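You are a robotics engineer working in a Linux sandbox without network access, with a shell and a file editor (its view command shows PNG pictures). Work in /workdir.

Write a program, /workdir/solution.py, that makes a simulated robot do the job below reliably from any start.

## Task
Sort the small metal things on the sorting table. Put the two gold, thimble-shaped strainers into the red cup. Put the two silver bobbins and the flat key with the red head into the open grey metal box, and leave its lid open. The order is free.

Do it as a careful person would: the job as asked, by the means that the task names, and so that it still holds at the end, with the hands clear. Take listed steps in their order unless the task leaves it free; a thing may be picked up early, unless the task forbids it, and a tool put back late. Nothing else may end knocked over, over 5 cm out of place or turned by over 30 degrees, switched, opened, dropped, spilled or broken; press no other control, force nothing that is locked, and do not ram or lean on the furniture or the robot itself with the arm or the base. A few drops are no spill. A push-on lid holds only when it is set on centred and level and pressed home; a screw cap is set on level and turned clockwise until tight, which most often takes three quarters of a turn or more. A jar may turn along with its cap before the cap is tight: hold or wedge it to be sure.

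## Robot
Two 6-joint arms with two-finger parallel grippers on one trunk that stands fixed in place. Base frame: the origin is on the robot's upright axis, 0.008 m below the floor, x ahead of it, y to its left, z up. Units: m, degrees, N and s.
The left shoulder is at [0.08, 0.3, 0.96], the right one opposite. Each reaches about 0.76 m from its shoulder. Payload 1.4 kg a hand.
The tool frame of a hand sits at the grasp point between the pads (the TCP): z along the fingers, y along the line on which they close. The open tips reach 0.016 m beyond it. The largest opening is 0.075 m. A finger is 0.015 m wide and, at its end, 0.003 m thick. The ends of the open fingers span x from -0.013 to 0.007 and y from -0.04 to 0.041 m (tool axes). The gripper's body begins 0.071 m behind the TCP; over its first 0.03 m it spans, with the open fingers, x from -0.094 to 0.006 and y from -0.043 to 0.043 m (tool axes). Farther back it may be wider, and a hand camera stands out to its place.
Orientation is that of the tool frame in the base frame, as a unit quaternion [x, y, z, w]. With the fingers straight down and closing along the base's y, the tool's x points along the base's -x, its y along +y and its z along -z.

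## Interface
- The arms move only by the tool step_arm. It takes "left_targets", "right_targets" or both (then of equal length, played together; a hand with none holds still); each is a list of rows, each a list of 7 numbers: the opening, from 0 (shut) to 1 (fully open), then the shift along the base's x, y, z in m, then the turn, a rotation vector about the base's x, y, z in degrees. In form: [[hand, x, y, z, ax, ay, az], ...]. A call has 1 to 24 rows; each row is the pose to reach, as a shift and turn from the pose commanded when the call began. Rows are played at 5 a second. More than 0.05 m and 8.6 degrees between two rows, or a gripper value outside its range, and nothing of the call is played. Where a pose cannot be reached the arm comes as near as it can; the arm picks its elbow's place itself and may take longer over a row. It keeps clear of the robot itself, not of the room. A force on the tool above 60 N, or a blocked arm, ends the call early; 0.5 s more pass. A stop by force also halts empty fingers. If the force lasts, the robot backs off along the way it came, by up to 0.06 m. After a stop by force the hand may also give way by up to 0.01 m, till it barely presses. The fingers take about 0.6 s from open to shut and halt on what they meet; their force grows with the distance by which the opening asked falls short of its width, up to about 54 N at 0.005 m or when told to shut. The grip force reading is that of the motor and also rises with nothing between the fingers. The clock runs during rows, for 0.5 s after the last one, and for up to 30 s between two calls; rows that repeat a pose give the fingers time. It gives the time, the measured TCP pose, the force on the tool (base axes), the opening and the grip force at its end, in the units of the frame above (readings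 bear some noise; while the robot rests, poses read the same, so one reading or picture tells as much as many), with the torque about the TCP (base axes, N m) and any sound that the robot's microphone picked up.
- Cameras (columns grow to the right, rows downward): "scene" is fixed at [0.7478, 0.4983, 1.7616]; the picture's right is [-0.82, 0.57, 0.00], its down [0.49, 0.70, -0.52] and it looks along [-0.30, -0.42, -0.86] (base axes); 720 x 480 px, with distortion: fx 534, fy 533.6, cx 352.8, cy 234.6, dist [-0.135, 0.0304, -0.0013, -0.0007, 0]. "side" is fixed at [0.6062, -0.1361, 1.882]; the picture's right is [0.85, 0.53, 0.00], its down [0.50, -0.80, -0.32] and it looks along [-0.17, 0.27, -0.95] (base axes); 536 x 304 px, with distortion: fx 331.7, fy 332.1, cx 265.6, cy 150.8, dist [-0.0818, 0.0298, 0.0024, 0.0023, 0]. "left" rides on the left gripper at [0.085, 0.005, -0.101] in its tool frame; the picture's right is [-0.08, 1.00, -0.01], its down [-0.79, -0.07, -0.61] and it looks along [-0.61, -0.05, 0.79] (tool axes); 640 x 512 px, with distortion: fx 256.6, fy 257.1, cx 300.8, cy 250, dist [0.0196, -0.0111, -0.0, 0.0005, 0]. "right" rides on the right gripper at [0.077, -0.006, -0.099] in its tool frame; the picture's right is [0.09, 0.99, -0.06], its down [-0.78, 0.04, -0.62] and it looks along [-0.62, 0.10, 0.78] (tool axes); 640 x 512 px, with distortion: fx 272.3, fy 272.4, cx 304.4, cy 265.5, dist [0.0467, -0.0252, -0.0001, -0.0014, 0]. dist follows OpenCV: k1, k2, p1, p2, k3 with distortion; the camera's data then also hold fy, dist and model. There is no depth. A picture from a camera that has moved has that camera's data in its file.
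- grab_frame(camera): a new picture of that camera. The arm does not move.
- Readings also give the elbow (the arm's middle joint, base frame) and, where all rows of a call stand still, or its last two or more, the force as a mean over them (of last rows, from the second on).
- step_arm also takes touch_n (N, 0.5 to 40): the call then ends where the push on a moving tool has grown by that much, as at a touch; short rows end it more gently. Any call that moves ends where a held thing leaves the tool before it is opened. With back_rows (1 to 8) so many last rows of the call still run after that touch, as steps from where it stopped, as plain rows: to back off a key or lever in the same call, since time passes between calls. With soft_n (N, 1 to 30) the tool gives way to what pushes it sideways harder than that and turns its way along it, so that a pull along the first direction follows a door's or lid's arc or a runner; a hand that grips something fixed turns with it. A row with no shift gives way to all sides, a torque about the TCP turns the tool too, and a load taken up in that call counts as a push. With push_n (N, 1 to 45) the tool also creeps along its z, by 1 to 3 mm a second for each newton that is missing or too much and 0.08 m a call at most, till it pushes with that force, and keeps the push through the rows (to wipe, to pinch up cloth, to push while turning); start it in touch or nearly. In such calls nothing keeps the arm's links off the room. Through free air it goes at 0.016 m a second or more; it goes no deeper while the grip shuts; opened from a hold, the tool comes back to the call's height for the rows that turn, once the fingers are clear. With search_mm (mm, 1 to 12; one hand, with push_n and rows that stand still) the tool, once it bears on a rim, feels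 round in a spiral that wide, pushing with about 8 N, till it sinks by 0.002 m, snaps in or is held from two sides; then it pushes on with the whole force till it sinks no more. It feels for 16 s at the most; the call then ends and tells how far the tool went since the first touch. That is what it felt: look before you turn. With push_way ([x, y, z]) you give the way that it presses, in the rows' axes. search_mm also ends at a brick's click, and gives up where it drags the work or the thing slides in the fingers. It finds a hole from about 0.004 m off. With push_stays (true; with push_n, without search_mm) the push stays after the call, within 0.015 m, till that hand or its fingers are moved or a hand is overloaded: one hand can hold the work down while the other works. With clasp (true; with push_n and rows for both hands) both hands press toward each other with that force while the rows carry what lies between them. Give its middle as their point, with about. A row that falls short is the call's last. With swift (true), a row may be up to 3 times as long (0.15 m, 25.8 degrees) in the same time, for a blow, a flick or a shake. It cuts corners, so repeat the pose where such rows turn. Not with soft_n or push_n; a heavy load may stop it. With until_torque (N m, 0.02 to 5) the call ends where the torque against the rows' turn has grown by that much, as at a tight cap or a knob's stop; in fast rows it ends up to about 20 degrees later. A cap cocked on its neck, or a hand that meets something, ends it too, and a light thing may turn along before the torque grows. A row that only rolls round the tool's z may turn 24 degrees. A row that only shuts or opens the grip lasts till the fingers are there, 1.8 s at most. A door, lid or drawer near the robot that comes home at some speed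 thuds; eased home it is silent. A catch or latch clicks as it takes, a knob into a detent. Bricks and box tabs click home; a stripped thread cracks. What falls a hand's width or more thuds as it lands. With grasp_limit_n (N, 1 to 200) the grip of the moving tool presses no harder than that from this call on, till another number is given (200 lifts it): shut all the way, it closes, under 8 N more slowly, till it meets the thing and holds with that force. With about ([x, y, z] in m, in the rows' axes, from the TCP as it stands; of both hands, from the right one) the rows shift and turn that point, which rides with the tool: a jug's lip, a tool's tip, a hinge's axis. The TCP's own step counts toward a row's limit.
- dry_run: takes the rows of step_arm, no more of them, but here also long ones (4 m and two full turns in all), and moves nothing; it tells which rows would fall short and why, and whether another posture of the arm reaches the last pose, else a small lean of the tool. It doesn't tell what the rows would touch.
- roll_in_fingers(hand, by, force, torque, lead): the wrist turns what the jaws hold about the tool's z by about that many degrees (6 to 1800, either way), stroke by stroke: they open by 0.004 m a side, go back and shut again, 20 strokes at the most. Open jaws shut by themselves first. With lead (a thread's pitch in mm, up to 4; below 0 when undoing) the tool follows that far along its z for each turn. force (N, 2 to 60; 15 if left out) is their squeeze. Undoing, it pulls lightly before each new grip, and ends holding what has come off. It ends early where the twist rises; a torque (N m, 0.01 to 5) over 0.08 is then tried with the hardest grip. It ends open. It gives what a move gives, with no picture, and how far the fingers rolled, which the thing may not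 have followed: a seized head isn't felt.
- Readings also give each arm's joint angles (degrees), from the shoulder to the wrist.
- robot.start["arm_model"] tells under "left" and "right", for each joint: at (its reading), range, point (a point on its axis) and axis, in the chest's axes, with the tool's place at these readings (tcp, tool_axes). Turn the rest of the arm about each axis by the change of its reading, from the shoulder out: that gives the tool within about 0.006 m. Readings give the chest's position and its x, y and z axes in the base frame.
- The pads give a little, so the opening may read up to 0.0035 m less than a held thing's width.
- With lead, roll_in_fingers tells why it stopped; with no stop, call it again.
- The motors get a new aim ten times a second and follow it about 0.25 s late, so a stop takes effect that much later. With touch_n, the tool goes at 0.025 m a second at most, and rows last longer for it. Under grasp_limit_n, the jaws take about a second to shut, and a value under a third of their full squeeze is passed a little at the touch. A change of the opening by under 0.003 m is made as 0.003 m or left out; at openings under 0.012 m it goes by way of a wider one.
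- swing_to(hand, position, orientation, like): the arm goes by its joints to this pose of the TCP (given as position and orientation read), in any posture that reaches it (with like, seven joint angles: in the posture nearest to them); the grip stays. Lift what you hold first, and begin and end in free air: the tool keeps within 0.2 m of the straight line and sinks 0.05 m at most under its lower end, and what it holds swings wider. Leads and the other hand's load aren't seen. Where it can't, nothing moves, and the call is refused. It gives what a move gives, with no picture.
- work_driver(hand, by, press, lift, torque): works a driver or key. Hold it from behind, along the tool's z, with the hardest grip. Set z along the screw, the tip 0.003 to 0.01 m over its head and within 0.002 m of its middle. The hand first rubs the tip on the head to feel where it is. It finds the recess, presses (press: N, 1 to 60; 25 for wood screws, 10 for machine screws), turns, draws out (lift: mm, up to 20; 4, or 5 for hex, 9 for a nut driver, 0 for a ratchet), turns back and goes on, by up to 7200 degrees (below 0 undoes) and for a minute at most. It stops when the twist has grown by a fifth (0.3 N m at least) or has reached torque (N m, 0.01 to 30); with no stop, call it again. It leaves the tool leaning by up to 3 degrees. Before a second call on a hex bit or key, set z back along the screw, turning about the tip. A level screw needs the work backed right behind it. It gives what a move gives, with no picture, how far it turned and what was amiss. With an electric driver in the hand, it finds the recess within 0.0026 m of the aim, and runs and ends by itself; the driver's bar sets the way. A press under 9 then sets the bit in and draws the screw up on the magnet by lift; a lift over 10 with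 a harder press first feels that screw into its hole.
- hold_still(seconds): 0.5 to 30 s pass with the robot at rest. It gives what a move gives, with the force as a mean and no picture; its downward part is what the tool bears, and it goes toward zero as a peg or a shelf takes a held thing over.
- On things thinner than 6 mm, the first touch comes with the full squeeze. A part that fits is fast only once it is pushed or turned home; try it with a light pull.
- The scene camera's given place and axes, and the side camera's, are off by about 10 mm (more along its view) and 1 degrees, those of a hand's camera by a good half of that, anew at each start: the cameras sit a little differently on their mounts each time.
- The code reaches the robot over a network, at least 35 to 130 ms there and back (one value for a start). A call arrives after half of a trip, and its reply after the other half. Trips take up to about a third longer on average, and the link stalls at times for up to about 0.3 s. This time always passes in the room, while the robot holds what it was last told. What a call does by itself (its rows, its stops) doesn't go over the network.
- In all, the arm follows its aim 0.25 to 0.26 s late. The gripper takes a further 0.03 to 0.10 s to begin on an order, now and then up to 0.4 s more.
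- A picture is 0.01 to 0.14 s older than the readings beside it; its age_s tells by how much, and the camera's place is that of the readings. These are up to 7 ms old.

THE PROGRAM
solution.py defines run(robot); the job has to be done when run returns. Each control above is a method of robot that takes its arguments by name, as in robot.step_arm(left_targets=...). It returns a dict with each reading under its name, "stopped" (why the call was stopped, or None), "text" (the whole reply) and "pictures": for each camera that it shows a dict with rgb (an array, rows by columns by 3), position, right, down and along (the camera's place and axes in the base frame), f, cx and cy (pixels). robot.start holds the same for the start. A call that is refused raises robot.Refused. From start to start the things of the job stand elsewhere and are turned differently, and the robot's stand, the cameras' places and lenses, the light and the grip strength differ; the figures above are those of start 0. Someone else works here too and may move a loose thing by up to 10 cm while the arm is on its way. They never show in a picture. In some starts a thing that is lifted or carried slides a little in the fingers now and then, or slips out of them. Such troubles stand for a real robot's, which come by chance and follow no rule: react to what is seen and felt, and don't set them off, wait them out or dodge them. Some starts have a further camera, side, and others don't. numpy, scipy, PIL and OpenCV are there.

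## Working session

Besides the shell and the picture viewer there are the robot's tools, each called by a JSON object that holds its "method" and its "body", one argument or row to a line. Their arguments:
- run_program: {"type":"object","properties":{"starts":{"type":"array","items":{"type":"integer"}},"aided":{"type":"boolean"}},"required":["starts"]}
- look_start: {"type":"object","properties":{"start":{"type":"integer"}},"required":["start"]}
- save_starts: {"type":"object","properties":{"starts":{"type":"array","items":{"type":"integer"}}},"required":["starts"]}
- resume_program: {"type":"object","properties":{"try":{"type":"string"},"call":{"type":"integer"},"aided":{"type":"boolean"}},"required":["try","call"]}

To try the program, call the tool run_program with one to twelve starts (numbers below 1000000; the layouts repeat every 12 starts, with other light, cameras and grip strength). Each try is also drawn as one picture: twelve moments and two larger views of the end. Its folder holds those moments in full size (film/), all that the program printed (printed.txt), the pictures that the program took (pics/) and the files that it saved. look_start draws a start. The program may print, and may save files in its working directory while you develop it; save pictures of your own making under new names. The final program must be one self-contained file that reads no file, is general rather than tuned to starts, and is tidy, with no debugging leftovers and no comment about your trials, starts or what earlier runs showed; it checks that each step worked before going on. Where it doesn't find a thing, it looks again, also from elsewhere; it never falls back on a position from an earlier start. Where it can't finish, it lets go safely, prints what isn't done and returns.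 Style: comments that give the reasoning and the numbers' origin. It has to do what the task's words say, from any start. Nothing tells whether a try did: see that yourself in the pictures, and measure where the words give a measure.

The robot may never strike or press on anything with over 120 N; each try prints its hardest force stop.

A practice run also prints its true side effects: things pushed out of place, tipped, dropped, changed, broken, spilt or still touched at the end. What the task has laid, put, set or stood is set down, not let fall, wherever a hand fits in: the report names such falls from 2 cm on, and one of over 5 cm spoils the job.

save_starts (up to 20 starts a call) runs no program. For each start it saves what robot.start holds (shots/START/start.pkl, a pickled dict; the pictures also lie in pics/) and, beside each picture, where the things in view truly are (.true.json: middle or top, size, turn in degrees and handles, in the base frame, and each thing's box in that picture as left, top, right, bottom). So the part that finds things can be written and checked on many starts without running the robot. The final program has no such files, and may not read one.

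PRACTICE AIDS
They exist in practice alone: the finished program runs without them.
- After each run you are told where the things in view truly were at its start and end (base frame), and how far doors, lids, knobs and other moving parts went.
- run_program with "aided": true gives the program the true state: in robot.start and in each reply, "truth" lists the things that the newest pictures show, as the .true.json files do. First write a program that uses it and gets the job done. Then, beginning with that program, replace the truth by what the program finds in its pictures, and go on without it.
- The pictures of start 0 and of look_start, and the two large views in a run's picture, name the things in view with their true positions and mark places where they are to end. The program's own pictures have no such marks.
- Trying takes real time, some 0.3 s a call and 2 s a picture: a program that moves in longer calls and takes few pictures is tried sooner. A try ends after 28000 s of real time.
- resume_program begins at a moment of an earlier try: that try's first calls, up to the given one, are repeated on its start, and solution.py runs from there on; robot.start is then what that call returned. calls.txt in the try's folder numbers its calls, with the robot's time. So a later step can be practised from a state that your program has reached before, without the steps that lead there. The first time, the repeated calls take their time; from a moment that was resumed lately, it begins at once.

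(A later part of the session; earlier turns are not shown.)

{"method": "run_program", "body": {
  "starts": [408,409,410,411,412,413,414,415,416,417,418,419]
}}

```text
start 408: the program ran to its end; ended at 422 s after 222 calls; force stops 0; side effects: none; picture: runs/023_start408/film.png
truly, at the start (base frame, m): inlet strainer middle [0.537, -0.001, 0.892], turned -53.0 degrees; coin cup middle [0.675, 0.017, 0.893], turned 60.0 degrees; inlet strainer middle [0.489, -0.16, 0.888], turned -150.0 degrees; bobbin middle [0.511, 0.119, 0.878], turned -85.0 degrees; cash box middle [0.561, 0.344, 0.894], turned -88.0 degrees; bobbin middle [0.449, 0.374, 0.874], turned 17.0 degrees; coin drawer key middle [0.423, 0.219, 0.871], turned -168.0 degrees; amenity tray middle [0.522, 0.06, 0.875], turned -81.0 degrees; cash box lid middle [0.69, 0.349, 1.001], turned to 105.0 degrees (shut 0.0, open 105.0); table napkin middle [0.465, 0.712, 0.886], its own corners [[0.482, 0.802, 0.868], [0.547, 0.669, 0.905], [0.467, 0.58, 0.87], [0.42, 0.737, 0.868]], 35% lying open; ticket printer print key middle [0.746, 0.341, 0.916], slid to -0.0 (shut 0.0, open 0.003)
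truly, at the end (base frame, m): inlet strainer middle [0.677, -0.001, 0.892], turned -60.0 degrees; coin cup middle [0.675, 0.016, 0.893], turned 60.0 degrees; inlet strainer middle [0.679, 0.035, 0.892], turned -119.0 degrees; bobbin middle [0.556, 0.349, 0.878], turned -61.0 degrees; cash box middle [0.561, 0.313, 0.894], turned -82.0 degrees; bobbin middle [0.53, 0.241, 0.878], turned 8.0 degrees; coin drawer key middle [0.551, 0.28, 0.875], turned -178.0 degrees; table napkin middle [0.465, 0.712, 0.886], its own corners [[0.482, 0.802, 0.868], [0.547, 0.669, 0.905], [0.467, 0.58, 0.87], [0.42, 0.737, 0.868]], 35% lying open; cash box lid middle [0.689, 0.331, 1.001], turned to 105.0 degrees (shut 0.0, open 105.0); amenity tray middle [0.522, 0.06, 0.875], turned -81.0 degrees
truly, parts that move: cash box lid turns from 0 (shut) to 105 (open) degrees: 105 at the start, 105 to 105 on the way, 105 at the end; ticket printer print key slides from 0 (shut) to 3 (open) mm: -0 at the start, -0 to -0 on the way, -0 at the end; ticket printer lid turns from 0 (shut) to 100 (open) degrees: -0 at the start, -0 to -0 on the way, -0 at the end; laundry scale tare button slides from 0 (shut) to 2 (open) mm: -0 at the start, -0 to -0 on the way, -0 at the end
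Looking again, as the box is no longer where it was.

start 409: the program ran to its end; ended at 367 s after 193 calls; force stops 0; side effects: none; picture: runs/023_start409/film.png
truly, at the start (base frame, m): inlet strainer middle [0.441, -0.082, 0.88], turned -14.0 degrees; coin cup middle [0.628, -0.021, 0.881], turned 83.0 degrees; inlet strainer middle [0.576, -0.198, 0.876], turned 70.0 degrees; bobbin middle [0.479, 0.022, 0.866], turned 168.0 degrees; cash box middle [0.576, 0.232, 0.88], turned -95.0 degrees; bobbin middle [0.44, 0.375, 0.862], turned -34.0 degrees; coin drawer key middle [0.424, 0.153, 0.859], turned 26.0 degrees; amenity tray middle [0.481, -0.046, 0.863], turned -108.0 degrees; cash box lid middle [0.697, 0.221, 0.981], turned to 105.0 degrees (shut 0.0, open 105.0); table napkin middle [0.521, 0.615, 0.874], its own corners [[0.549, 0.702, 0.856], [0.596, 0.562, 0.893], [0.505, 0.485, 0.858], [0.479, 0.646, 0.856]], 35% lying open; ticket printer print key middle [0.751, 0.211, 0.904], slid to -0.0 (shut 0.0, open 0.003); laundry scale tare button middle [0.761, -0.131, 0.92], slid to -0.0 (shut 0.0, open 0.002); ticket printer middle [0.798, 0.207, 0.911], turned -95.0 degrees; wool scarf middle [0.693, 0.633, 0.893], its own corners [[0.703, 0.439, 0.882], [0.805, 0.376, 0.879], [0.635, 0.793, 0.895], [0.577, 0.874, 0.857]], 20% lying open
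truly, at the end (base frame, m): inlet strainer middle [0.632, -0.032, 0.877], turned 145.0 degrees; coin cup middle [0.626, -0.017, 0.881], turned 83.0 degrees; inlet strainer middle [0.617, 0.0, 0.88], turned 102.0 degrees; bobbin middle [0.596, 0.297, 0.866], turned -135.0 degrees; cash box middle [0.576, 0.232, 0.88], turned -95.0 degrees; bobbin middle [0.542, 0.269, 0.866], turned -52.0 degrees; coin drawer key middle [0.585, 0.201, 0.862], turned -8.0 degrees; table napkin middle [0.521, 0.615, 0.874], its own corners [[0.549, 0.702, 0.856], [0.596, 0.562, 0.893], [0.505, 0.485, 0.858], [0.479, 0.646, 0.856]], 35% lying open; amenity tray middle [0.482, -0.046, 0.863], turned -109.0 degrees
truly, parts that move: cash box lid turns from 0 (shut) to 105 (open) degrees: 105 at the start, 105 to 105 on the way, 105 at the end; ticket printer print key slides from 0 (shut) to 3 (open) mm: -0 at the start, -0 to -0 on the way, -0 at the end; laundry scale tare button slides from 0 (shut) to 2 (open) mm: -0 at the start, -0 to -0 on the way, -0 at the end; ticket printer lid turns from 0 (shut) to 100 (open) degrees: -0 at the start, -0 to -0 on the way, -0 at the end
Looking again, as the load slipped out of the fingers.

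start 410: the program ran to its end; ended at 376 s after 203 calls; force stops 0; side effects: none; picture: runs/023_start410/film.png
truly, at the start (base frame, m): inlet strainer middle [0.486, -0.031, 0.89], turned 70.0 degrees; coin cup middle [0.656, -0.001, 0.891], turned -126.0 degrees; inlet strainer middle [0.496, -0.15, 0.886], turned -145.0 degrees; bobbin middle [0.482, 0.033, 0.876], turned 29.0 degrees; cash box middle [0.568, 0.253, 0.892], turned -90.0 degrees; bobbin middle [0.441, 0.261, 0.872], turned 70.0 degrees; coin drawer key middle [0.442, 0.171, 0.869], turned -118.0 degrees; amenity tray middle [0.493, -0.01, 0.873], turned -85.0 degrees; cash box lid middle [0.698, 0.254, 1.0], turned to 105.0 degrees (shut 0.0, open 105.0); table napkin middle [0.485, 0.624, 0.884], its own corners [[0.505, 0.713, 0.866], [0.565, 0.578, 0.903], [0.482, 0.492, 0.868], [0.441, 0.651, 0.866]], 35% lying open; ticket printer print key middle [0.753, 0.244, 0.914], slid to -0.0 (shut 0.0, open 0.003); ticket printer middle [0.8, 0.244, 0.921], turned -90.0 degrees; laundry scale tare button middle [0.795, -0.137, 0.93], slid to -0.0 (shut 0.0, open 0.002); wool scarf middle [0.655, 0.658, 0.903], its own corners [[0.683, 0.466, 0.892], [0.791, 0.413, 0.89], [0.582, 0.811, 0.905], [0.517, 0.887, 0.867]], 20% lying open
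truly, at the end (base frame, m): inlet strainer middle [0.666, 0.017, 0.89], turned 83.0 degrees; coin cup middle [0.656, 0.0, 0.891], turned -126.0 degrees; inlet strainer middle [0.642, -0.005, 0.89], turned -126.0 degrees; bobbin middle [0.523, 0.153, 0.876], turned 53.0 degrees; cash box middle [0.559, 0.225, 0.892], turned -85.0 degrees; bobbin middle [0.552, 0.26, 0.876], turned 56.0 degrees; coin drawer key middle [0.55, 0.194, 0.873], turned 174.0 degrees; table napkin middle [0.485, 0.624, 0.884], its own corners [[0.505, 0.713, 0.866], [0.565, 0.578, 0.903], [0.482, 0.492, 0.868], [0.441, 0.651, 0.866]], 35% lying open; cash box lid middle [0.688, 0.237, 1.0], turned to 105.0 degrees (shut 0.0, open 105.0)
truly, parts that move: cash box lid turns from 0 (shut) to 105 (open) degrees: 105 at the start, 105 to 105 on the way, 105 at the end; ticket printer print key slides from 0 (shut) to 3 (open) mm: -0 at the start, -0 to -0 on the way, -0 at the end; laundry scale tare button slides from 0 (shut) to 2 (open) mm: -0 at the start, -0 to -0 on the way, -0 at the end; ticket printer lid turns from 0 (shut) to 100 (open) degrees: -0 at the start, -0 to -0 on the way, -0 at the end
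Looking again, as the box is no longer where it was.

start 411: the program ran to its end; ended at 312 s after 174 calls; force stops 0; side effects: none; picture: runs/023_start411/film.png
truly, at the start (base frame, m): inlet strainer middle [0.494, -0.063, 0.888], turned -114.0 degrees; coin cup middle [0.681, -0.1, 0.889], turned 79.0 degrees; inlet strainer middle [0.509, -0.249, 0.884], turned -50.0 degrees; bobbin middle [0.508, 0.016, 0.874], turned 59.0 degrees; cash box middle [0.61, 0.217, 0.892], turned -94.0 degrees; bobbin middle [0.494, 0.33, 0.87], turned -139.0 degrees; coin drawer key middle [0.469, 0.234, 0.867], turned 91.0 degrees; amenity tray middle [0.52, -0.033, 0.871], turned -105.0 degrees; table napkin middle [0.556, 0.593, 0.882], its own corners [[0.583, 0.681, 0.864], [0.632, 0.541, 0.901], [0.543, 0.462, 0.866], [0.514, 0.623, 0.864]], 35% lying open; cash box lid middle [0.749, 0.207, 1.008], turned to 105.0 degrees (shut 0.0, open 105.0); ticket printer print key middle [0.794, 0.194, 0.912], slid to -0.0 (shut 0.0, open 0.003); laundry scale tare button middle [0.814, -0.213, 0.928], slid to -0.0 (shut 0.0, open 0.002)
truly, at the end (base frame, m): inlet strainer middle [0.695, -0.11, 0.888], turned -160.0 degrees; coin cup middle [0.681, -0.1, 0.889], turned 79.0 degrees; inlet strainer middle [0.663, -0.094, 0.888], turned -55.0 degrees; bobbin middle [0.569, 0.293, 0.875], turned 84.0 degrees; cash box middle [0.61, 0.217, 0.892], turned -94.0 degrees; bobbin middle [0.612, 0.254, 0.875], turned -143.0 degrees; coin drawer key middle [0.566, 0.171, 0.871], turned 171.0 degrees; table napkin middle [0.556, 0.593, 0.882], its own corners [[0.583, 0.681, 0.864], [0.632, 0.541, 0.901], [0.543, 0.462, 0.866], [0.514, 0.623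, 0.864]], 35% lying open
truly, parts that move: cash box lid turns from 0 (shut) to 105 (open) degrees: 105 at the start, 105 to 105 on the way, 105 at the end; ticket printer print key slides from 0 (shut) to 3 (open) mm: -0 at the start, -0 to -0 on the way, -0 at the end; laundry scale tare button slides from 0 (shut) to 2 (open) mm: -0 at the start, -0 to -0 on the way, -0 at the end; ticket printer lid turns from 0 (shut) to 100 (open) degrees: -0 at the start, -0 to -0 on the way, -0 at the end

start 412: the program ran to its end; ended at 353 s after 179 calls; force stops 0; side effects: none; picture: runs/023_start412/film.png
truly, at the start (base frame, m): inlet strainer middle [0.541, -0.106, 0.877], turned -156.0 degrees; coin cup middle [0.683, -0.158, 0.878], turned -63.0 degrees; inlet strainer middle [0.453, -0.268, 0.873], turned -9.0 degrees; bobbin middle [0.53, 0.012, 0.863], turned -57.0 degrees; cash box middle [0.605, 0.207, 0.881], turned -93.0 degrees; bobbin middle [0.458, 0.27, 0.859], turned -84.0 degrees; coin drawer key middle [0.474, 0.218, 0.856], turned 14.0 degrees; amenity tray middle [0.536, -0.053, 0.86], turned -80.0 degrees; table napkin middle [0.546, 0.582, 0.871], its own corners [[0.572, 0.67, 0.854], [0.623, 0.531, 0.89], [0.535, 0.451, 0.855], [0.504, 0.611, 0.854]], 35% lying open; cash box lid middle [0.744, 0.198, 0.996], turned to 105.0 degrees (shut 0.0, open 105.0); ticket printer print key middle [0.789, 0.186, 0.901], slid to -0.0 (shut 0.0, open 0.003); laundry scale tare button middle [0.831, -0.231, 0.917], slid to -0.0 (shut 0.0, open 0.002); wool scarf middle [0.718, 0.606, 0.89], its own corners [[0.734, 0.412, 0.879], [0.838, 0.352, 0.877], [0.655, 0.763, 0.893], [0.595, 0.843, 0.854]], 20% lying open
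truly, at the end (base frame, m): inlet strainer middle [0.682, -0.139, 0.877], turned -137.0 degrees; coin cup middle [0.683, -0.158, 0.878], turned -63.0 degrees; inlet strainer middle [0.684, -0.174, 0.877], turned -18.0 degrees; bobbin middle [0.563, 0.285, 0.864], turned -35.0 degrees; cash box middle [0.605, 0.206, 0.881], turned -93.0 degrees; bobbin middle [0.603, 0.247, 0.864], turned -89.0 degrees; coin drawer key middle [0.592, 0.172, 0.86], turned -10.0 degrees; table napkin middle [0.546, 0.582, 0.871], its own corners [[0.572, 0.67, 0.854], [0.623, 0.531, 0.89], [0.535, 0.451, 0.855], [0.504, 0.611, 0.854]], 35% lying open
truly, parts that move: cash box lid turns from 0 (shut) to 105 (open) degrees: 105 at the start, 105 to 105 on the way, 105 at the end; ticket printer print key slides from 0 (shut) to 3 (open) mm: -0 at the start, -0 to -0 on the way, -0 at the end; laundry scale tare button slides from 0 (shut) to 2 (open) mm: -0 at the start, -0 to -0 on the way, -0 at the end; ticket printer lid turns from 0 (shut) to 100 (open) degrees: -0 at the start, -0 to -0 on the way, -0 at the end

start 413: the program ran to its end; ended at 360 s after 192 calls; force stops 0; side effects: none; picture: runs/023_start413/film.png
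truly, at the start (base frame, m): inlet strainer middle [0.509, -0.062, 0.892], turned -82.0 degrees; coin cup middle [0.641, -0.098, 0.893], turned -80.0 degrees; inlet strainer middle [0.485, -0.304, 0.888], turned -18.0 degrees; bobbin middle [0.511, -0.003, 0.879], turned 177.0 degrees; cash box middle [0.566, 0.2, 0.893], turned -86.0 degrees; bobbin middle [0.398, 0.259, 0.875], turned -135.0 degrees; coin drawer key middle [0.428, 0.09, 0.871], turned -115.0 degrees; amenity tray middle [0.516, -0.063, 0.875], turned -94.0 degrees; table napkin middle [0.444, 0.564, 0.886], its own corners [[0.457, 0.655, 0.869], [0.527, 0.524, 0.905], [0.45, 0.433, 0.87], [0.398, 0.588, 0.869]], 35% lying open; cash box lid middle [0.686, 0.209, 0.992], turned to 105.0 degrees (shut 0.0, open 105.0); laundry scale tare button middle [0.796, -0.188, 0.932], slid to -0.0 (shut 0.0, open 0.002); wool scarf middle [0.611, 0.611, 0.905], its own corners [[0.653, 0.421, 0.894], [0.764, 0.376, 0.892], [0.526, 0.758, 0.908], [0.456, 0.829, 0.87]], 20% lying open; ticket printer print key middle [0.738, 0.205, 0.916], slid to -0.0 (shut 0.0, open 0.003)
truly, at the end (base frame, m): inlet strainer middle [0.635, -0.083, 0.892], turned -78.0 degrees; coin cup middle [0.641, -0.098, 0.893], turned -81.0 degrees; inlet strainer middle [0.643, -0.11, 0.885], turned 103.0 degrees; bobbin middle [0.532, 0.13, 0.878], turned -160.0 degrees; cash box middle [0.566, 0.2, 0.893], turned -86.0 degrees; bobbin middle [0.564, 0.23, 0.878], turned -141.0 degrees; coin drawer key middle [0.58, 0.16, 0.875], turned -11.0 degrees; table napkin middle [0.444, 0.564, 0.886], its own corners [[0.457, 0.655, 0.869], [0.527, 0.524, 0.905], [0.45, 0.433, 0.87], [0.398, 0.588, 0.869]], 35% lying open; wool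 scarf middle [0.611, 0.611, 0.905], its own corners [[0.653, 0.421, 0.894], [0.764, 0.376, 0.892], [0.526, 0.758, 0.908], [0.456, 0.829, 0.87]], 20% lying open; amenity tray middle [0.516, -0.063, 0.875], turned -94.0 degrees
truly, parts that move: cash box lid turns from 0 (shut) to 105 (open) degrees: 105 at the start, 105 to 105 on the way, 105 at the end; laundry scale tare button slides from 0 (shut) to 2 (open) mm: -0 at the start, -0 to -0 on the way, -0 at the end; ticket printer print key slides from 0 (shut) to 3 (open) mm: -0 at the start, -0 to -0 on the way, -0 at the end; ticket printer lid turns from 0 (shut) to 100 (open) degrees: -0 at the start, -0 to -0 on the way, -0 at the end
Looking again, as the load slipped out of the fingers.

start 414: the program ran to its end; ended at 426 s after 209 calls; force stops 0; side effects: none; picture: runs/023_start414/film.png
truly, at the start (base frame, m): inlet strainer middle [0.487, -0.031, 0.883], turned -88.0 degrees; coin cup middle [0.716, -0.117, 0.884], turned 22.0 degrees; inlet strainer middle [0.453, -0.243, 0.879], turned 42.0 degrees; bobbin middle [0.526, 0.003, 0.869], turned -127.0 degrees; cash box middle [0.605, 0.246, 0.885], turned -95.0 degrees; bobbin middle [0.457, 0.228, 0.865], turned 113.0 degrees; coin drawer key middle [0.468, 0.135, 0.862], turned 54.0 degrees; amenity tray middle [0.508, -0.035, 0.866], turned -102.0 degrees; cash box lid middle [0.733, 0.234, 0.992], turned to 105.0 degrees (shut 0.0, open 105.0); table napkin middle [0.559, 0.624, 0.877], its own corners [[0.588, 0.71, 0.859], [0.634, 0.57, 0.896], [0.544, 0.493, 0.861], [0.518, 0.654, 0.859]], 35% lying open; ticket printer print key middle [0.788, 0.219, 0.907], slid to -0.0 (shut 0.0, open 0.003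); laundry scale tare button middle [0.818, -0.183, 0.923], slid to -0.0 (shut 0.0, open 0.002)
truly, at the end (base frame, m): inlet strainer middle [0.721, -0.102, 0.883], turned -145.0 degrees; coin cup middle [0.716, -0.119, 0.884], turned 22.0 degrees; inlet strainer middle [0.71, -0.132, 0.883], turned 101.0 degrees; bobbin middle [0.572, 0.034, 0.869], turned -30.0 degrees; cash box middle [0.605, 0.246, 0.885], turned -95.0 degrees; bobbin middle [0.602, 0.212, 0.869], turned 118.0 degrees; coin drawer key middle [0.602, 0.285, 0.866], turned -6.0 degrees; table napkin middle [0.559, 0.624, 0.877], its own corners [[0.588, 0.71, 0.859], [0.634, 0.57, 0.896], [0.544, 0.493, 0.861], [0.518, 0.654, 0.859]], 35% lying open
truly, parts that move: cash box lid turns from 0 (shut) to 105 (open) degrees: 105 at the start, 105 to 105 on the way, 105 at the end; ticket printer print key slides from 0 (shut) to 3 (open) mm: -0 at the start, -0 to -0 on the way, -0 at the end; laundry scale tare button slides from 0 (shut) to 2 (open) mm: -0 at the start, -0 to -0 on the way, -0 at the end; ticket printer lid turns from 0 (shut) to 100 (open) degrees: -0 at the start, -0 to -0 on the way, -0 at the end
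Looking again, as the load slipped out of the fingers.
Not done: 1 x bobbin not known to be in the box.

start 415: the program ran to its end; ended at 361 s after 187 calls; force stops 0; side effects: none; picture: runs/023_start415/film.png
truly, at the start (base frame, m): inlet strainer middle [0.519, 0.06, 0.893], turned -145.0 degrees; coin cup middle [0.677, 0.113, 0.894], turned 109.0 degrees; inlet strainer middle [0.522, -0.134, 0.889], turned -106.0 degrees; bobbin middle [0.493, 0.146, 0.879], turned 14.0 degrees; cash box middle [0.543, 0.353, 0.896], turned -88.0 degrees; bobbin middle [0.396, 0.483, 0.875], turned 118.0 degrees; coin drawer key middle [0.406, 0.241, 0.872], turned 152.0 degrees; amenity tray middle [0.501, 0.088, 0.876], turned -98.0 degrees; cash box lid middle [0.675, 0.358, 1.005], turned to 105.0 degrees (shut 0.0, open 105.0); table napkin middle [0.446, 0.721, 0.887], its own corners [[0.463, 0.81, 0.869], [0.528, 0.677, 0.906], [0.448, 0.589, 0.871], [0.401, 0.745, 0.869]], 35% lying open
truly, at the end (base frame, m): inlet strainer middle [0.667, 0.103, 0.893], turned -146.0 degrees; coin cup middle [0.677, 0.113, 0.894], turned 109.0 degrees; inlet strainer middle [0.696, 0.122, 0.896], turned -34.0 degrees; bobbin middle [0.504, 0.281, 0.879], turned 41.0 degrees; cash box middle [0.543, 0.353, 0.896], turned -88.0 degrees; bobbin middle [0.519, 0.388, 0.879], turned 95.0 degrees; coin drawer key middle [0.533, 0.317, 0.876], turned -174.0 degrees; table napkin middle [0.446, 0.721, 0.887], its own corners [[0.463, 0.81, 0.869], [0.528, 0.677, 0.906], [0.448, 0.589, 0.871], [0.401, 0.745, 0.869]], 35% lying open; cash box lid middle [0.675, 0.358, 1.005], turned to 105.0 degrees (shut 0.0, open 105.0); amenity tray middle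 [0.502, 0.092, 0.876], turned -98.0 degrees
truly, parts that move: cash box lid turns from 0 (shut) to 105 (open) degrees: 105 at the start, 105 to 105 on the way, 105 at the end; ticket printer lid turns from 0 (shut) to 100 (open) degrees: -0 at the start, -0 to -0 on the way, -0 at the end; laundry scale tare button slides from 0 (shut) to 2 (open) mm: -0 at the start, -0 to -0 on the way, -0 at the end; ticket printer print key slides from 0 (shut) to 3 (open) mm: -0 at the start, -0 to -0 on the way, -0 at the end
Looking again, as the strainer is no longer where it was.

start 416: the program ran to its end; ended at 294 s after 164 calls; force stops 0; side effects: none; picture: runs/023_start416/film.png
truly, at the start (base frame, m): inlet strainer middle [0.493, -0.035, 0.885], turned -141.0 degrees; coin cup middle [0.683, 0.017, 0.886], turned -22.0 degrees; inlet strainer middle [0.425, -0.198, 0.881], turned -143.0 degrees; bobbin middle [0.456, 0.071, 0.871], turned 43.0 degrees; cash box middle [0.564, 0.278, 0.889], turned -91.0 degrees; bobbin middle [0.45, 0.403, 0.867], turned 101.0 degrees; coin drawer key middle [0.423, 0.231, 0.864], turned -120.0 degrees; amenity tray middle [0.48, 0.023, 0.868], turned -89.0 degrees; cash box lid middle [0.704, 0.277, 1.005], turned to 105.0 degrees (shut 0.0, open 105.0); table napkin middle [0.489, 0.66, 0.879], its own corners [[0.511, 0.749, 0.861], [0.568, 0.613, 0.898], [0.484, 0.529, 0.863], [0.446, 0.687, 0.861]], 35% lying open; ticket printer middle [0.799, 0.276, 0.916], turned -91.0 degrees; laundry scale tare button middle [0.785, -0.092, 0.925], slid to -0.0 (shut 0.0, open 0.002)
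truly, at the end (base frame, m): inlet strainer middle [0.7, 0.017, 0.885], turned -150.0 degrees; coin cup middle [0.682, 0.017, 0.886], turned -22.0 degrees; inlet strainer middle [0.667, 0.013, 0.885], turned -130.0 degrees; bobbin middle [0.585, 0.352, 0.872], turned 72.0 degrees; cash box middle [0.564, 0.278, 0.889], turned -91.0 degrees; bobbin middle [0.541, 0.315, 0.872], turned 103.0 degrees; coin drawer key middle [0.53, 0.242, 0.868], turned 177.0 degrees; table napkin middle [0.489, 0.66, 0.879], its own corners [[0.511, 0.749, 0.861], [0.568, 0.613, 0.898], [0.484, 0.529, 0.863], [0.446, 0.687, 0.861]], 35% lying open; cash box lid middle [0.704, 0.277, 1.005], turned to 105.0 degrees (shut 0.0, open 105.0)
truly, parts that move: cash box lid turns from 0 (shut) to 105 (open) degrees: 105 at the start, 105 to 105 on the way, 105 at the end; laundry scale tare button slides from 0 (shut) to 2 (open) mm: -0 at the start, -0 to -0 on the way, -0 at the end; ticket printer lid turns from 0 (shut) to 100 (open) degrees: -0 at the start, -0 to -0 on the way, -0 at the end; ticket printer print key slides from 0 (shut) to 3 (open) mm: -0 at the start, -0 to -0 on the way, -0 at the end

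start 417: the program ran to its end; ended at 300 s after 163 calls; force stops 0; side effects: none; picture: runs/023_start417/film.png
truly, at the start (base frame, m): inlet strainer middle [0.552, -0.074, 0.875], turned 48.0 degrees; coin cup middle [0.647, -0.168, 0.876], turned 158.0 degrees; inlet strainer middle [0.429, -0.205, 0.871], turned -108.0 degrees; bobbin middle [0.544, -0.02, 0.862], turned -121.0 degrees; cash box middle [0.62, 0.193, 0.877], turned -97.0 degrees; bobbin middle [0.503, 0.26, 0.858], turned 20.0 degrees; coin drawer key middle [0.457, 0.184, 0.854], turned 117.0 degrees; amenity tray middle [0.529, -0.042, 0.858], turned -107.0 degrees; table napkin middle [0.575, 0.582, 0.869], its own corners [[0.606, 0.668, 0.852], [0.649, 0.527, 0.888], [0.557, 0.452, 0.853], [0.535, 0.614, 0.852]], 35% lying open; laundry scale tare button middle [0.77, -0.223, 0.915], slid to -0.0 (shut 0.0, open 0.002); cash box lid middle [0.746, 0.179, 0.982], turned to 105.0 degrees (shut 0.0, open 105.0)
truly, at the end (base frame, m): inlet strainer middle [0.659, -0.179, 0.875], turned -9.0 degrees; coin cup middle [0.647, -0.168, 0.876], turned 158.0 degrees; inlet strainer middle [0.63, -0.162, 0.875], turned -123.0 degrees; bobbin middle [0.646, 0.256, 0.861], turned -98.0 degrees; cash box middle [0.62, 0.193, 0.877], turned -97.0 degrees; bobbin middle [0.597, 0.162, 0.861], turned 15.0 degrees; coin drawer key middle [0.589, 0.229, 0.858], turned 169.0 degrees; table napkin middle [0.575, 0.582, 0.869], its own corners [[0.606, 0.668, 0.852], [0.649, 0.527, 0.888], [0.557, 0.452, 0.853], [0.535, 0.614, 0.852]], 35% lying open
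truly, parts that move: laundry scale tare button slides from 0 (shut) to 2 (open) mm: -0 at the start, -0 to -0 on the way, -0 at the end; cash box lid turns from 0 (shut) to 105 (open) degrees: 105 at the start, 105 to 105 on the way, 105 at the end; ticket printer lid turns from 0 (shut) to 100 (open) degrees: -0 at the start, -0 to -0 on the way, -0 at the end; ticket printer print key slides from 0 (shut) to 3 (open) mm: -0 at the start, -0 to -0 on the way, -0 at the end

start 418: the program ran to its end; ended at 325 s after 173 calls; force stops 0; side effects: none; picture: runs/023_start418/film.png
truly, at the start (base frame, m): inlet strainer middle [0.545, -0.082, 0.893], turned 47.0 degrees; coin cup middle [0.705, -0.039, 0.894], turned 161.0 degrees; inlet strainer middle [0.602, -0.285, 0.889], turned -122.0 degrees; bobbin middle [0.54, 0.03, 0.879], turned -128.0 degrees; cash box middle [0.637, 0.203, 0.893], turned -96.0 degrees; bobbin middle [0.497, 0.24, 0.875], turned -158.0 degrees; coin drawer key middle [0.483, 0.13, 0.872], turned -109.0 degrees; table napkin middle [0.588, 0.587, 0.887], its own corners [[0.619, 0.674, 0.869], [0.663, 0.533, 0.906], [0.571, 0.457, 0.871], [0.548, 0.618, 0.869]], 35% lying open; amenity tray middle [0.537, -0.041, 0.876], turned -89.0 degrees; cash box lid middle [0.758, 0.19, 0.994], turned to 105.0 degrees (shut 0.0, open 105.0); ticket printer print key middle [0.812, 0.179, 0.917], slid to -0.0 (shut 0.0, open 0.003)
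truly, at the end (base frame, m): inlet strainer middle [0.724, -0.045, 0.893], turned 34.0 degrees; coin cup middle [0.705, -0.039, 0.894], turned 161.0 degrees; inlet strainer middle [0.69, -0.032, 0.893], turned -109.0 degrees; bobbin middle [0.592, 0.143, 0.879], turned -68.0 degrees; cash box middle [0.637, 0.203, 0.893], turned -96.0 degrees; bobbin middle [0.632, 0.167, 0.879], turned -159.0 degrees; coin drawer key middle [0.629, 0.236, 0.875], turned -10.0 degrees; table napkin middle [0.588, 0.587, 0.887], its own corners [[0.619, 0.674, 0.869], [0.663, 0.533, 0.906], [0.571, 0.457, 0.871], [0.548, 0.618, 0.869]], 35% lying open
truly, parts that move: cash box lid turns from 0 (shut) to 105 (open) degrees: 105 at the start, 105 to 105 on the way, 105 at the end; ticket printer print key slides from 0 (shut) to 3 (open) mm: -0 at the start, -0 to -0 on the way, -0 at the end; laundry scale tare button slides from 0 (shut) to 2 (open) mm: -0 at the start, -0 to -0 on the way, -0 at the end; ticket printer lid turns from 0 (shut) to 100 (open) degrees: -0 at the start, -0 to -0 on the way, -0 at the end

start 419: the program ran to its end; ended at 455 s after 241 calls; force stops 0; side effects: none; picture: runs/023_start419/film.png
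truly, at the start (base frame, m): inlet strainer middle [0.596, -0.082, 0.886], turned 86.0 degrees; coin cup middle [0.749, -0.024, 0.888], turned 96.0 degrees; inlet strainer middle [0.704, -0.213, 0.882], turned 1.0 degrees; bobbin middle [0.594, -0.016, 0.873], turned 157.0 degrees; cash box middle [0.652, 0.21, 0.89], turned -93.0 degrees; bobbin middle [0.514, 0.231, 0.869], turned 68.0 degrees; coin drawer key middle [0.521, 0.167, 0.865], turned -56.0 degrees; amenity tray middle [0.584, -0.065, 0.869], turned -91.0 degrees; table napkin middle [0.589, 0.586, 0.881], its own corners [[0.614, 0.673, 0.863], [0.667, 0.535, 0.899], [0.579, 0.454, 0.864], [0.547, 0.614, 0.863]], 35% lying open; cash box lid middle [0.786, 0.204, 1.001], turned to 105.0 degrees (shut 0.0, open 105.0)
truly, at the end (base frame, m): inlet strainer middle [0.745, -0.007, 0.886], turned 79.0 degrees; coin cup middle [0.748, -0.023, 0.888], turned 95.0 degrees; inlet strainer middle [0.74, -0.039, 0.886], turned 22.0 degrees; bobbin middle [0.678, 0.281, 0.873], turned -174.0 degrees; cash box middle [0.652, 0.21, 0.89], turned -93.0 degrees; bobbin middle [0.633, 0.174, 0.873], turned 89.0 degrees; coin drawer key middle [0.647, 0.243, 0.87], turned -9.0 degrees; table napkin middle [0.589, 0.586, 0.881], its own corners [[0.614, 0.673, 0.863], [0.667, 0.535, 0.899], [0.579, 0.454, 0.864], [0.547, 0.614, 0.863]], 35% lying open
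truly, parts that move: cash box lid turns from 0 (shut) to 105 (open) degrees: 105 at the start, 105 to 105 on the way, 105 at the end; ticket printer print key slides from 0 (shut) to 3 (open) mm: -0 at the start, -0 to -0 on the way, -0 at the end; laundry scale tare button slides from 0 (shut) to 2 (open) mm: -0 at the start, -0 to -0 on the way, -0 at the end; ticket printer lid turns from 0 (shut) to 100 (open) degrees: -0 at the start, -0 to -0 on the way, -0 at the end
Looking again, as the bobbin is no longer where it was.
Looking again, as the box is no longer where it was.
```

View /workdir/runs/023_start414/film.png

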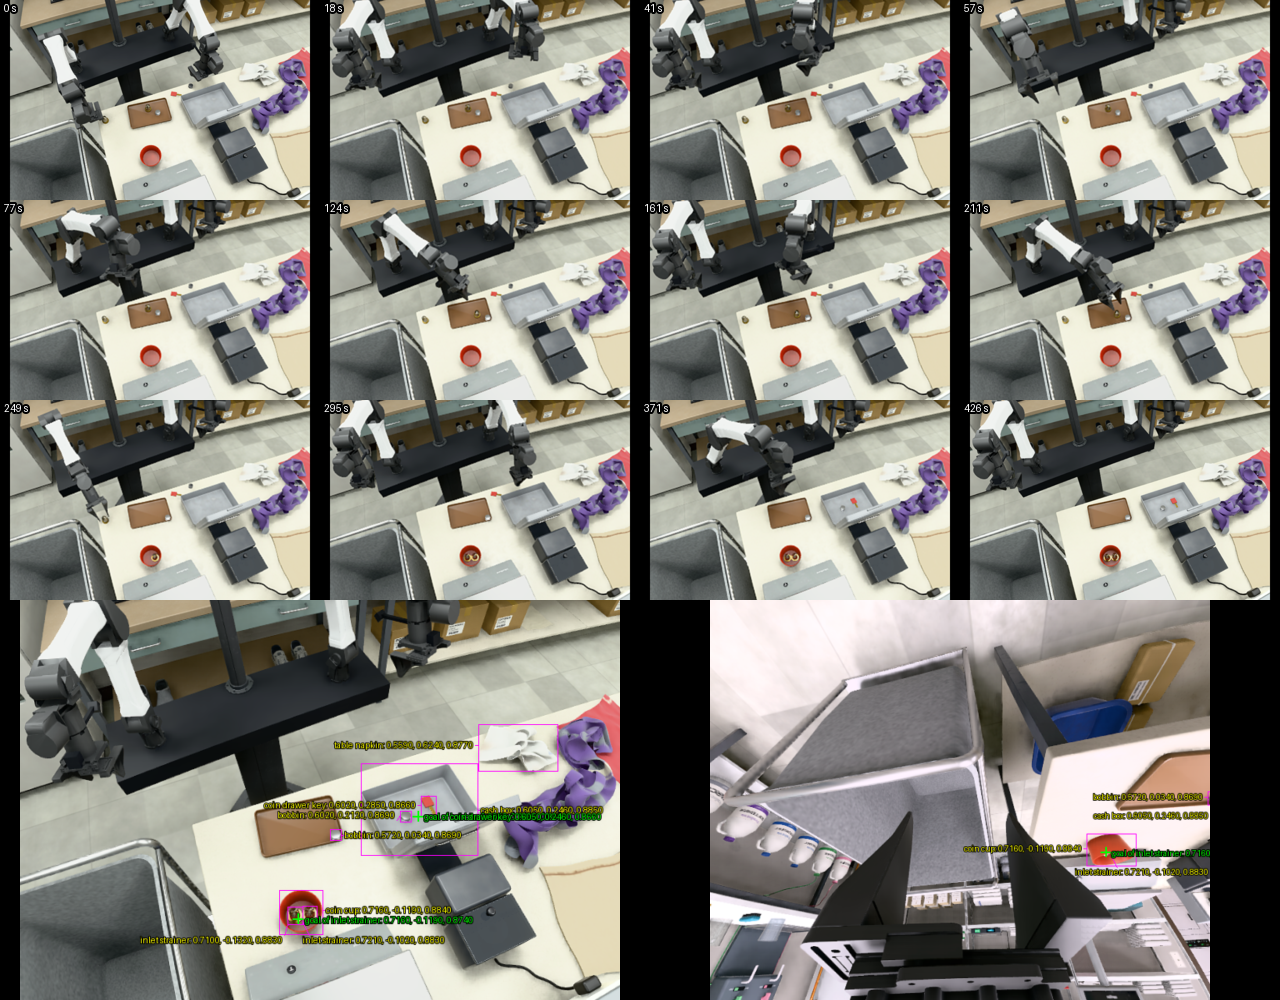

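```bash
cd /workdir && cat src/f_scene.py && ls runs/023_start414 runs/023_start414/pics | head -30 && tail -70 runs/023_start414/calls.txt | cut -c1-150
```

```text
# ------------------------------------------------------------------------------------ the table

CELL = 0.004
SEARCH_X, SEARCH_Y = np.arange(0.25, 0.9, CELL), np.arange(-0.65, 0.65, CELL)  # the arms' reach
HOME = {"strainer": "cup", "key": "box", "bobbin": "box"}
WANTED = {"key": 1, "strainer": 2, "bobbin": 2}  # the easiest to tell first
# Yaws from which an outline is tried. The box faces the robot, or it would hide its own floor.
YAWS = {"key": range(0, 360, 30), "fallen strainer": range(0, 360, 30),
        "fallen bobbin": range(0, 180, 45), "tray": range(0, 180, 10), "box": range(-45, 46, 5)}
# Half length, half width and corner radius of a vessel's wall at its foot, its outward slope,
# its height and the height of its floor.
WALLS = {"box": (0.078, 0.119, 0.006, 0.08, 0.053, 0.003),
         "cup": (0.0365, 0.0365, 0.0365, 0.13, 0.05, 0.004),
         "tray": (0.061, 0.096, 0.01, 0.15, 0.014, 0.004)}
# About 0.6 of how well a true outline matches; chance matches nearly always stay below this.
LEAST_MATCH = {"bobbin": 0.2, "strainer": 0.24, "key": 0.29, "cup": 0.3, "tray": 0.33, "box": 0.21}
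SURE = 1.25  # times that


def certainty(thing):
    return thing.match / LEAST_MATCH[thing.kind]


def best_first(things):
    return sorted(things, key=lambda thing: -thing.match)


def cells_at(height):
    return grid(SEARCH_X, SEARCH_Y, [height]).reshape(len(SEARCH_X), -1, 3)


def plan_distance(points, half_x, half_y, rounding):
    """Signed distance from a rectangle with rounded corners."""
    x, y = np.abs(points[..., 0]) - half_x + rounding, np.abs(points[..., 1]) - half_y + rounding
    return corner_distance(x, y) - rounding


def corner_distance(a, b):
    """Signed distance from where two signed distances, square to each other, are both negative."""
    return np.hypot(np.maximum(a, 0), np.maximum(b, 0)) + np.minimum(np.maximum(a, b), 0)


def wall_distance(vessel, points):
    *plan, slope, height, _ = WALLS[vessel.kind]
    own = vessel.to_own(points)
    across = np.abs(plan_distance(own, *plan) - slope * np.clip(own[..., 2], 0, height)) - 0.0015
    distance = corner_distance(across, own[..., 2] - height)
    if vessel.kind == "box":
        lid = (own - HINGE) @ LID_AXES - [-0.081, 0, 0.016]
        lock = length(own - [-0.08, 0, 0.036]) - 0.012
        lid = corner_distance(plan_distance(lid, 0.085, 0.126, 0), np.abs(lid[..., 2]) - 0.016)
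        distance = np.minimum.reduce([distance, lid, lock])
    return distance * vessel.scale


def thing_distance(thing, points):
    own, distances = thing.to_own(points), []
    for part in SHAPES[thing.shape]:
        half = np.ptp(part, axis=0) / 2
        local = own - part.min(0) - half
        flat = plan_distance(local, half[0], half[1], 0.002 if thing.shape in YAWS else half[0])
        distances.append(corner_distance(flat, np.abs(local[..., 2]) - half[2]))
    return np.min(distances, 0)


def inside(vessel, points):
    return plan_distance(vessel.to_own(points), *WALLS[vessel.kind][:3]) < 0


def blobs(top):
    """How much each cell of a top view differs from nearly all cells 24 mm away from it."""
    top = cv2.GaussianBlur(top, (0, 0), 1)
    ring = [(6, 0), (4, 4), (0, 6), (-4, 4), (-6, 0), (-4, -4), (0, -6), (4, -4)]
    contrast = np.sort([length(top - np.roll(top, way, (0, 1))) for way in ring], 0)[:3].mean(0)
    return contrast / (contrast + 10)


def footprint(kind, yaw):
    """A filter for a top view: the mean within a thing's main part less the mean round it."""
    half_x, half_y, _ = np.ptp(SHAPES[kind][0], axis=0) / 2
    offsets = steps(np.hypot(half_x, half_y) + 0.03, CELL)
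    cells = grid(offsets, offsets, [0]).reshape(len(offsets), -1, 3) @ yawed(yaw)
    distance = plan_distance(cells, half_x, half_y, 0 if kind in YAWS else half_x)
    within, around = distance < 0, np.abs(distance - 0.02) < 0.01
    return within / within.sum() - around / around.sum()


class Scene:
    """The table's height, and the vessels and small things on it as last seen."""

    def __init__(self, views):
        self.vessels, self.things, self.failures = {}, [], []
        # Only at the right height do all pictures put the flat tray in the same place.
        heights = np.arange(0.75, 0.95, 0.01)
        votes = [self.votes("tray", views, height) for height in heights]
        self.table = heights[np.argmax([(each ** 3).sum() / (each.sum() + 1) for each in votes])]
        trays = self.search("tray", views, height_spread=0.015)
        if not trays:
            raise Setback("the tray is not to be seen")
        self.table = trays[0].place[2]

    def floor(self, points):
        height = np.full(np.shape(points)[:-1], self.table)
        for kind, vessel in self.vessels.items():
            height = np.where(inside(vessel, points), vessel.place[2] + WALLS[kind][-1], height)
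        return height

    def grounded(self, thing):
        return replace(thing, place=np.append(thing.place[:2], self.floor(thing.place)))

    def distance(self, points, but=None):
        """Distance to the nearest wall or thing."""
        walls = [wall_distance(vessel, points) for vessel in self.vessels.values()]
        things = [thing_distance(thing, points) for thing in self.things if thing is not but]
        return np.min(walls + things, 0)

    def hides(self, points, eye, but=None):
        """Which points the box or the cup hides from a camera."""
        ways = (eye - points) / length(eye - points)[..., None]
        rays = points[..., None, :] + np.arange(0.005, 0.15, 0.005)[:, None] * ways[..., None, :]
        hidden = np.zeros(ways.shape[:-1], bool)
        for kind in self.vessels.keys() - {"tray", but}:
            hidden |= (wall_distance(self.vessels[kind], rays) < 0.001).any(-1)
        return hidden

    def showing(self, thing, views):
        """The nearest of the pictures that show the top of a thing."""
        kind = thing.kind
        height = WALLS[kind][4] if kind in WALLS else SHAPES[thing.shape][-1][:, 2].max()
        top = thing.place[None] + height * UP
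        views = [view for view in views
                 if view.shows(view.project(top))[0] and not self.hides(top, view.place, kind)[0]]
        return sorted(views, key=lambda view: length(view.place - thing.place))[:8]

    def is_home(self, thing):
        return bool(inside(self.vessels[HOME[thing.kind]], thing.place))

    def tries(self, thing):
        """How often a hand has set out in vain for something at this place."""
        return sum(length(place - thing.place) < 0.02 for place in self.failures)

    @staticmethod
    def votes(kind, views, height):
        """For each cell of the table, the share of the pictures that show a kind's colour there."""
        cells = cells_at(height)
        votes, voters = 0.0, 0.1 * len(views)
        for view in views:
            pixels = view.project(cells)
            shown = view.shows(pixels)
            vote = shown & view.has_colour(kind, pixels)
            if kind == "bobbin":  # it has no colour of its own, but stands out from its ground
                vote = vote * blobs(view.lab(pixels, FINE))
            elif kind in ("box", "cup"):  # seen at a slant they cover more than their foot
                vote &= view.has_colour(kind, view.project(cells + 0.04 * UP))
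            votes, voters = votes + vote, voters + shown
        return votes / voters

    def vessel_at(self, guess, views, height_spread):
        """A vessel fitted to the pictures from a rough guess. Its walls and lid make it seem
        farther off than it is, so nearer places are tried as well, each in three sizes."""
        spread = np.array([0.03, 0.03, height_spread, 7 * (guess.shape in YAWS), 0.03])
        changes = grid(steps(0.03, 0.015) - 0.03, [0], [0], [0], steps(0.06, 0.06))
        fits = [guess.changed(by) for by in changes]
        for share, kept in ((1, 15), (0.5, 12), (0.25, 6), (0.1, 3)):
            fits = best_first(fit(each, views, share * spread, self, rounds=3, tries=400)
                              for each in fits[:kept])
        return fits[0]

    def thing_at(self, shape, guess, views):
        """A small thing of this shape fitted to the pictures, from a rough guess at where its
        main part is."""
        turnable, main = shape in YAWS, SHAPES[shape][0].mean(0)
        fits = [Thing(shape, guess.place - yawed(yaw) @ main, yaw) for yaw in YAWS.get(shape, [0])]
        for reach, angle, kept in ((0.014, 15, 12), (0.008, 10, 3)):
            spread = [reach, reach, 0, angle * turnable, 0]
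            fits = best_first(fit(self.grounded(each), views, spread, self) for each in fits[:kept])
        spread = [0.003, 0.003, 0.002, 4 * turnable, 0]
        thing = fit(self.grounded(fits[0]), views, spread, self, rounds=6, tries=300)
        # Chance matches come easier to what only a picture or two show. Those of a bobbin are
        # folds of cloth and corners, which do not lie apart from all else, and suit a shape that
        # is free to turn; those of the others are reflections, which are faint in colour.
        if guess.kind == "bobbin":
            trust = min(1, np.mean([view.evenness(thing, self) for view in views]) / 0.8)
            trust *= 0.85 ** turnable
        else:
            trust = min(1, guess.match / 0.2)
        self.__dict__.setdefault('det', []).append((thing, trust * .8, len(views), guess.place)) #DEV
        return replace(thing, match=thing.match * trust * min(1, (len(views) + 1) / 4))

    def search(self, kind, views, height_spread=0.003):
        """All that looks like a thing of this kind, the best match first."""
        votes = self.votes(kind, views, self.table + 0.007)
        yaws = np.array(YAWS.get(kind, [0]))
        answers = np.array([cv2.filter2D(votes, -1, footprint(kind, yaw)) for yaw in yaws])
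        answer = answers.max(0)
        peaks = answer == ndimage.maximum_filter(answer, 7 if kind in HOME else 15)
        cells = cells_at(self.table)
        reach = np.min([length((cells - arm_root(side))[..., :2]) for side in SIDE], 0)
        peaks &= (answer > 0.06) & (reach < 0.8)
        guesses = [Thing(kind, place, yaw, match=strength) for place, yaw, strength
                   in zip(cells[peaks], yaws[answers.argmax(0)[peaks]], answer[peaks])]
        found = []
        self.guesses = best_first(guesses) #DEV
        for guess in best_first(guesses)[:{"bobbin": 24, "strainer": 8, "key": 6}.get(kind, 3)]:
            nearest = self.showing(guess, views)
            if nearest and kind in WALLS:
                found.append(self.vessel_at(guess, nearest, height_spread))
            elif nearest:
                found += [self.thing_at(shape, guess, nearest)
                          for shape in (kind, f"fallen {kind}") if shape in SHAPES]
        self.last = found #DEV
        dbg('search', kind, len(views), *[f'{t.shape[:3]} {t.place[:2].round(3)} {t.match:.2f};' for t in best_first(found)[:6] if certainty(t) > .8]) #DEV
        return best_first(thing for thing in found if certainty(thing) > 1)

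    def remeasured(self, thing, views):
        """A known thing or vessel as fresh pictures show it, up to some 15 mm from its place.
        A vessel is large enough for its size to tell how far down it is, too."""
        vessel = thing.kind in WALLS
        start = thing.changed([0, 0, (self.table - thing.place[2]) * vessel, 0, 0])
        fits = []
        for reach, tries in ((0.004, 300), (0.009, 800)):
            spread = np.array([reach, reach, 0.004 * vessel, 4 * (thing.shape in YAWS), 0])
            fits.append(fit(fit(start, views, spread, self, tries=tries), views, spread / 4, self))
        found = best_first(fits)[0]
        dbg('   again', thing.shape, thing.place, np.round((found.place - thing.place) * 1000, 1), round(found.yaw - thing.yaw), round(found.match * 100)) #DEV
        return found

    def is_changed(self, view):
        """Whether something that is out on the table, near and in sight, is clearly gone."""
        unsorted = [thing for thing in self.things if not self.is_home(thing)]
        return any(certainty(self.remeasured(thing, [view])) < 0.6
                   for thing in [*self.vessels.values(), *unsorted]
                   if length(thing.place - view.place) < 0.3 and self.showing(thing, [view]))

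    def update(self, old, new):
        if old.kind in WALLS:  # what lies in a vessel goes along with it
            self.vessels[old.kind] = new
            self.things = [replace(thing, place=new.to_base(old.to_own(thing.place)))
                           if inside(old, thing.place) else thing for thing in self.things]
        else:
            self.things = [new if thing is old else thing for thing in self.things]

    def find_vessel(self, kind, views):
        """Finds a vessel where it was, or else anywhere; likeliest as near as things get moved."""
        known = self.vessels.get(kind)
        found = [self.remeasured(known, self.showing(known, views) or views)] if known else []
        if not found or certainty(found[0]) < SURE:
            found += self.search(kind, views)
        found = [vessel for vessel in found if certainty(vessel) > 1]
        if not found:
            raise Setback(f"the {kind} is not to be seen")
        known = known or found[0]
        best = max(found, key=lambda vessel: vessel.match * np.interp(
            length(vessel.place - known.place), [0.01, 0.02, 0.12, 0.2], [1, 0.85, 0.85, 0.7]))
        self.update(known, best)
        return best

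    def find_all(self, views):
        """Finds everything afresh. What has been put away may be hidden by its vessel's walls,
        so it is taken to be there still unless it is seen more surely elsewhere."""
        for kind in WALLS:
            self.find_vessel(kind, views)
        put_away, self.things = best_first(filter(self.is_home, self.things)), []
        for kind, count in WANTED.items():
            others = len(self.things)
            for thing in self.search(kind, views):
                if self.distance(thing.place + 0.004 * UP) > 0.006:  # or it is part of another
                    self.things.append(thing)
            seen, unseen = self.things[others:], [thing for thing in put_away if thing.kind == kind]
            for thing in filter(self.is_home, seen):
                unseen = sorted(unseen, key=lambda other: length(other.place - thing.place))[1:]
            self.things[others:] = sorted(
                seen + unseen, key=lambda thing: 0.1 * self.tries(thing) - certainty(thing))[:count]
        dbg('all', round(self.table, 4), *[f'\n     {t.shape} {t.place.round(4)} {t.yaw:.0f} {t.scale:.2f} {t.match:.2f}' for t in [*self.vessels.values(), *self.things]]) #DEV


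runs/023_start414:
calls.txt
film
film.png
pics
printed.txt
solution.py

runs/023_start414/pics:
000_left.json
000_left.png
000_right.json
000_right.png
000_scene.json
000_scene.png
000_side.json
000_side.png
007_left.json
007_left.png
010_left.json
010_left.png
012_left.json
012_left.png
015_left.json
015_left.png
017_left.json
017_left.png
020_left.json
020_left.png
022_left.json
140 276.4 s step_arm
141 280.2 s step_arm
142 282.8 s step_arm
143 282.9 s grab_frame
144 284.5 s step_arm
145 286.1 s step_arm
146 286.2 s grab_frame
147 287.9 s step_arm
148 289.5 s step_arm
149 290.9 s step_arm
150 293.3 s step_arm
151 295.3 s step_arm
152 297.6 s step_arm
153 297.7 s grab_frame
154 300.5 s step_arm
155 302.1 s step_arm
156 304.3 s step_arm
157 306.1 s step_arm
158 306.2 s grab_frame
159 309.8 s step_arm
160 309.9 s grab_frame
161 311.6 s step_arm
162 313.2 s step_arm
163 313.3 s grab_frame
164 315.1 s step_arm
165 316.8 s step_arm
166 319.2 s step_arm
167 321.1 s step_arm
168 324.3 s step_arm
169 324.4 s grab_frame
170 327.1 s step_arm
171 328.7 s step_arm
172 330.5 s step_arm
173 332.3 s step_arm
174 332.4 s grab_frame
175 335.4 s step_arm
176 335.5 s grab_frame
177 337.8 s step_arm
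178 337.9 s grab_frame
179 340.5 s step_arm
180 340.6 s grab_frame
181 343.8 s step_arm
182 343.9 s grab_frame
183 345.7 s step_arm
184 347.5 s step_arm
185 347.6 s grab_frame
186 350.9 s step_arm
187 350.9 s grab_frame
188 353.6 s step_arm
189 353.7 s grab_frame
190 355.9 s step_arm
191 356.0 s grab_frame
192 370.6 s step_arm
193 370.7 s grab_frame
194 375.7 s step_arm
195 375.8 s grab_frame
196 378.6 s step_arm
197 378.7 s grab_frame
198 381.0 s step_arm
199 381.1 s grab_frame
200 383.9 s step_arm
201 386.7 s step_arm
202 386.8 s grab_frame
203 389.0 s step_arm
204 389.1 s grab_frame
205 392.0 s step_arm
206 392.1 s grab_frame
207 397.1 s step_arm
208 397.2 s grab_frame
209 426.3 s step_arm
```

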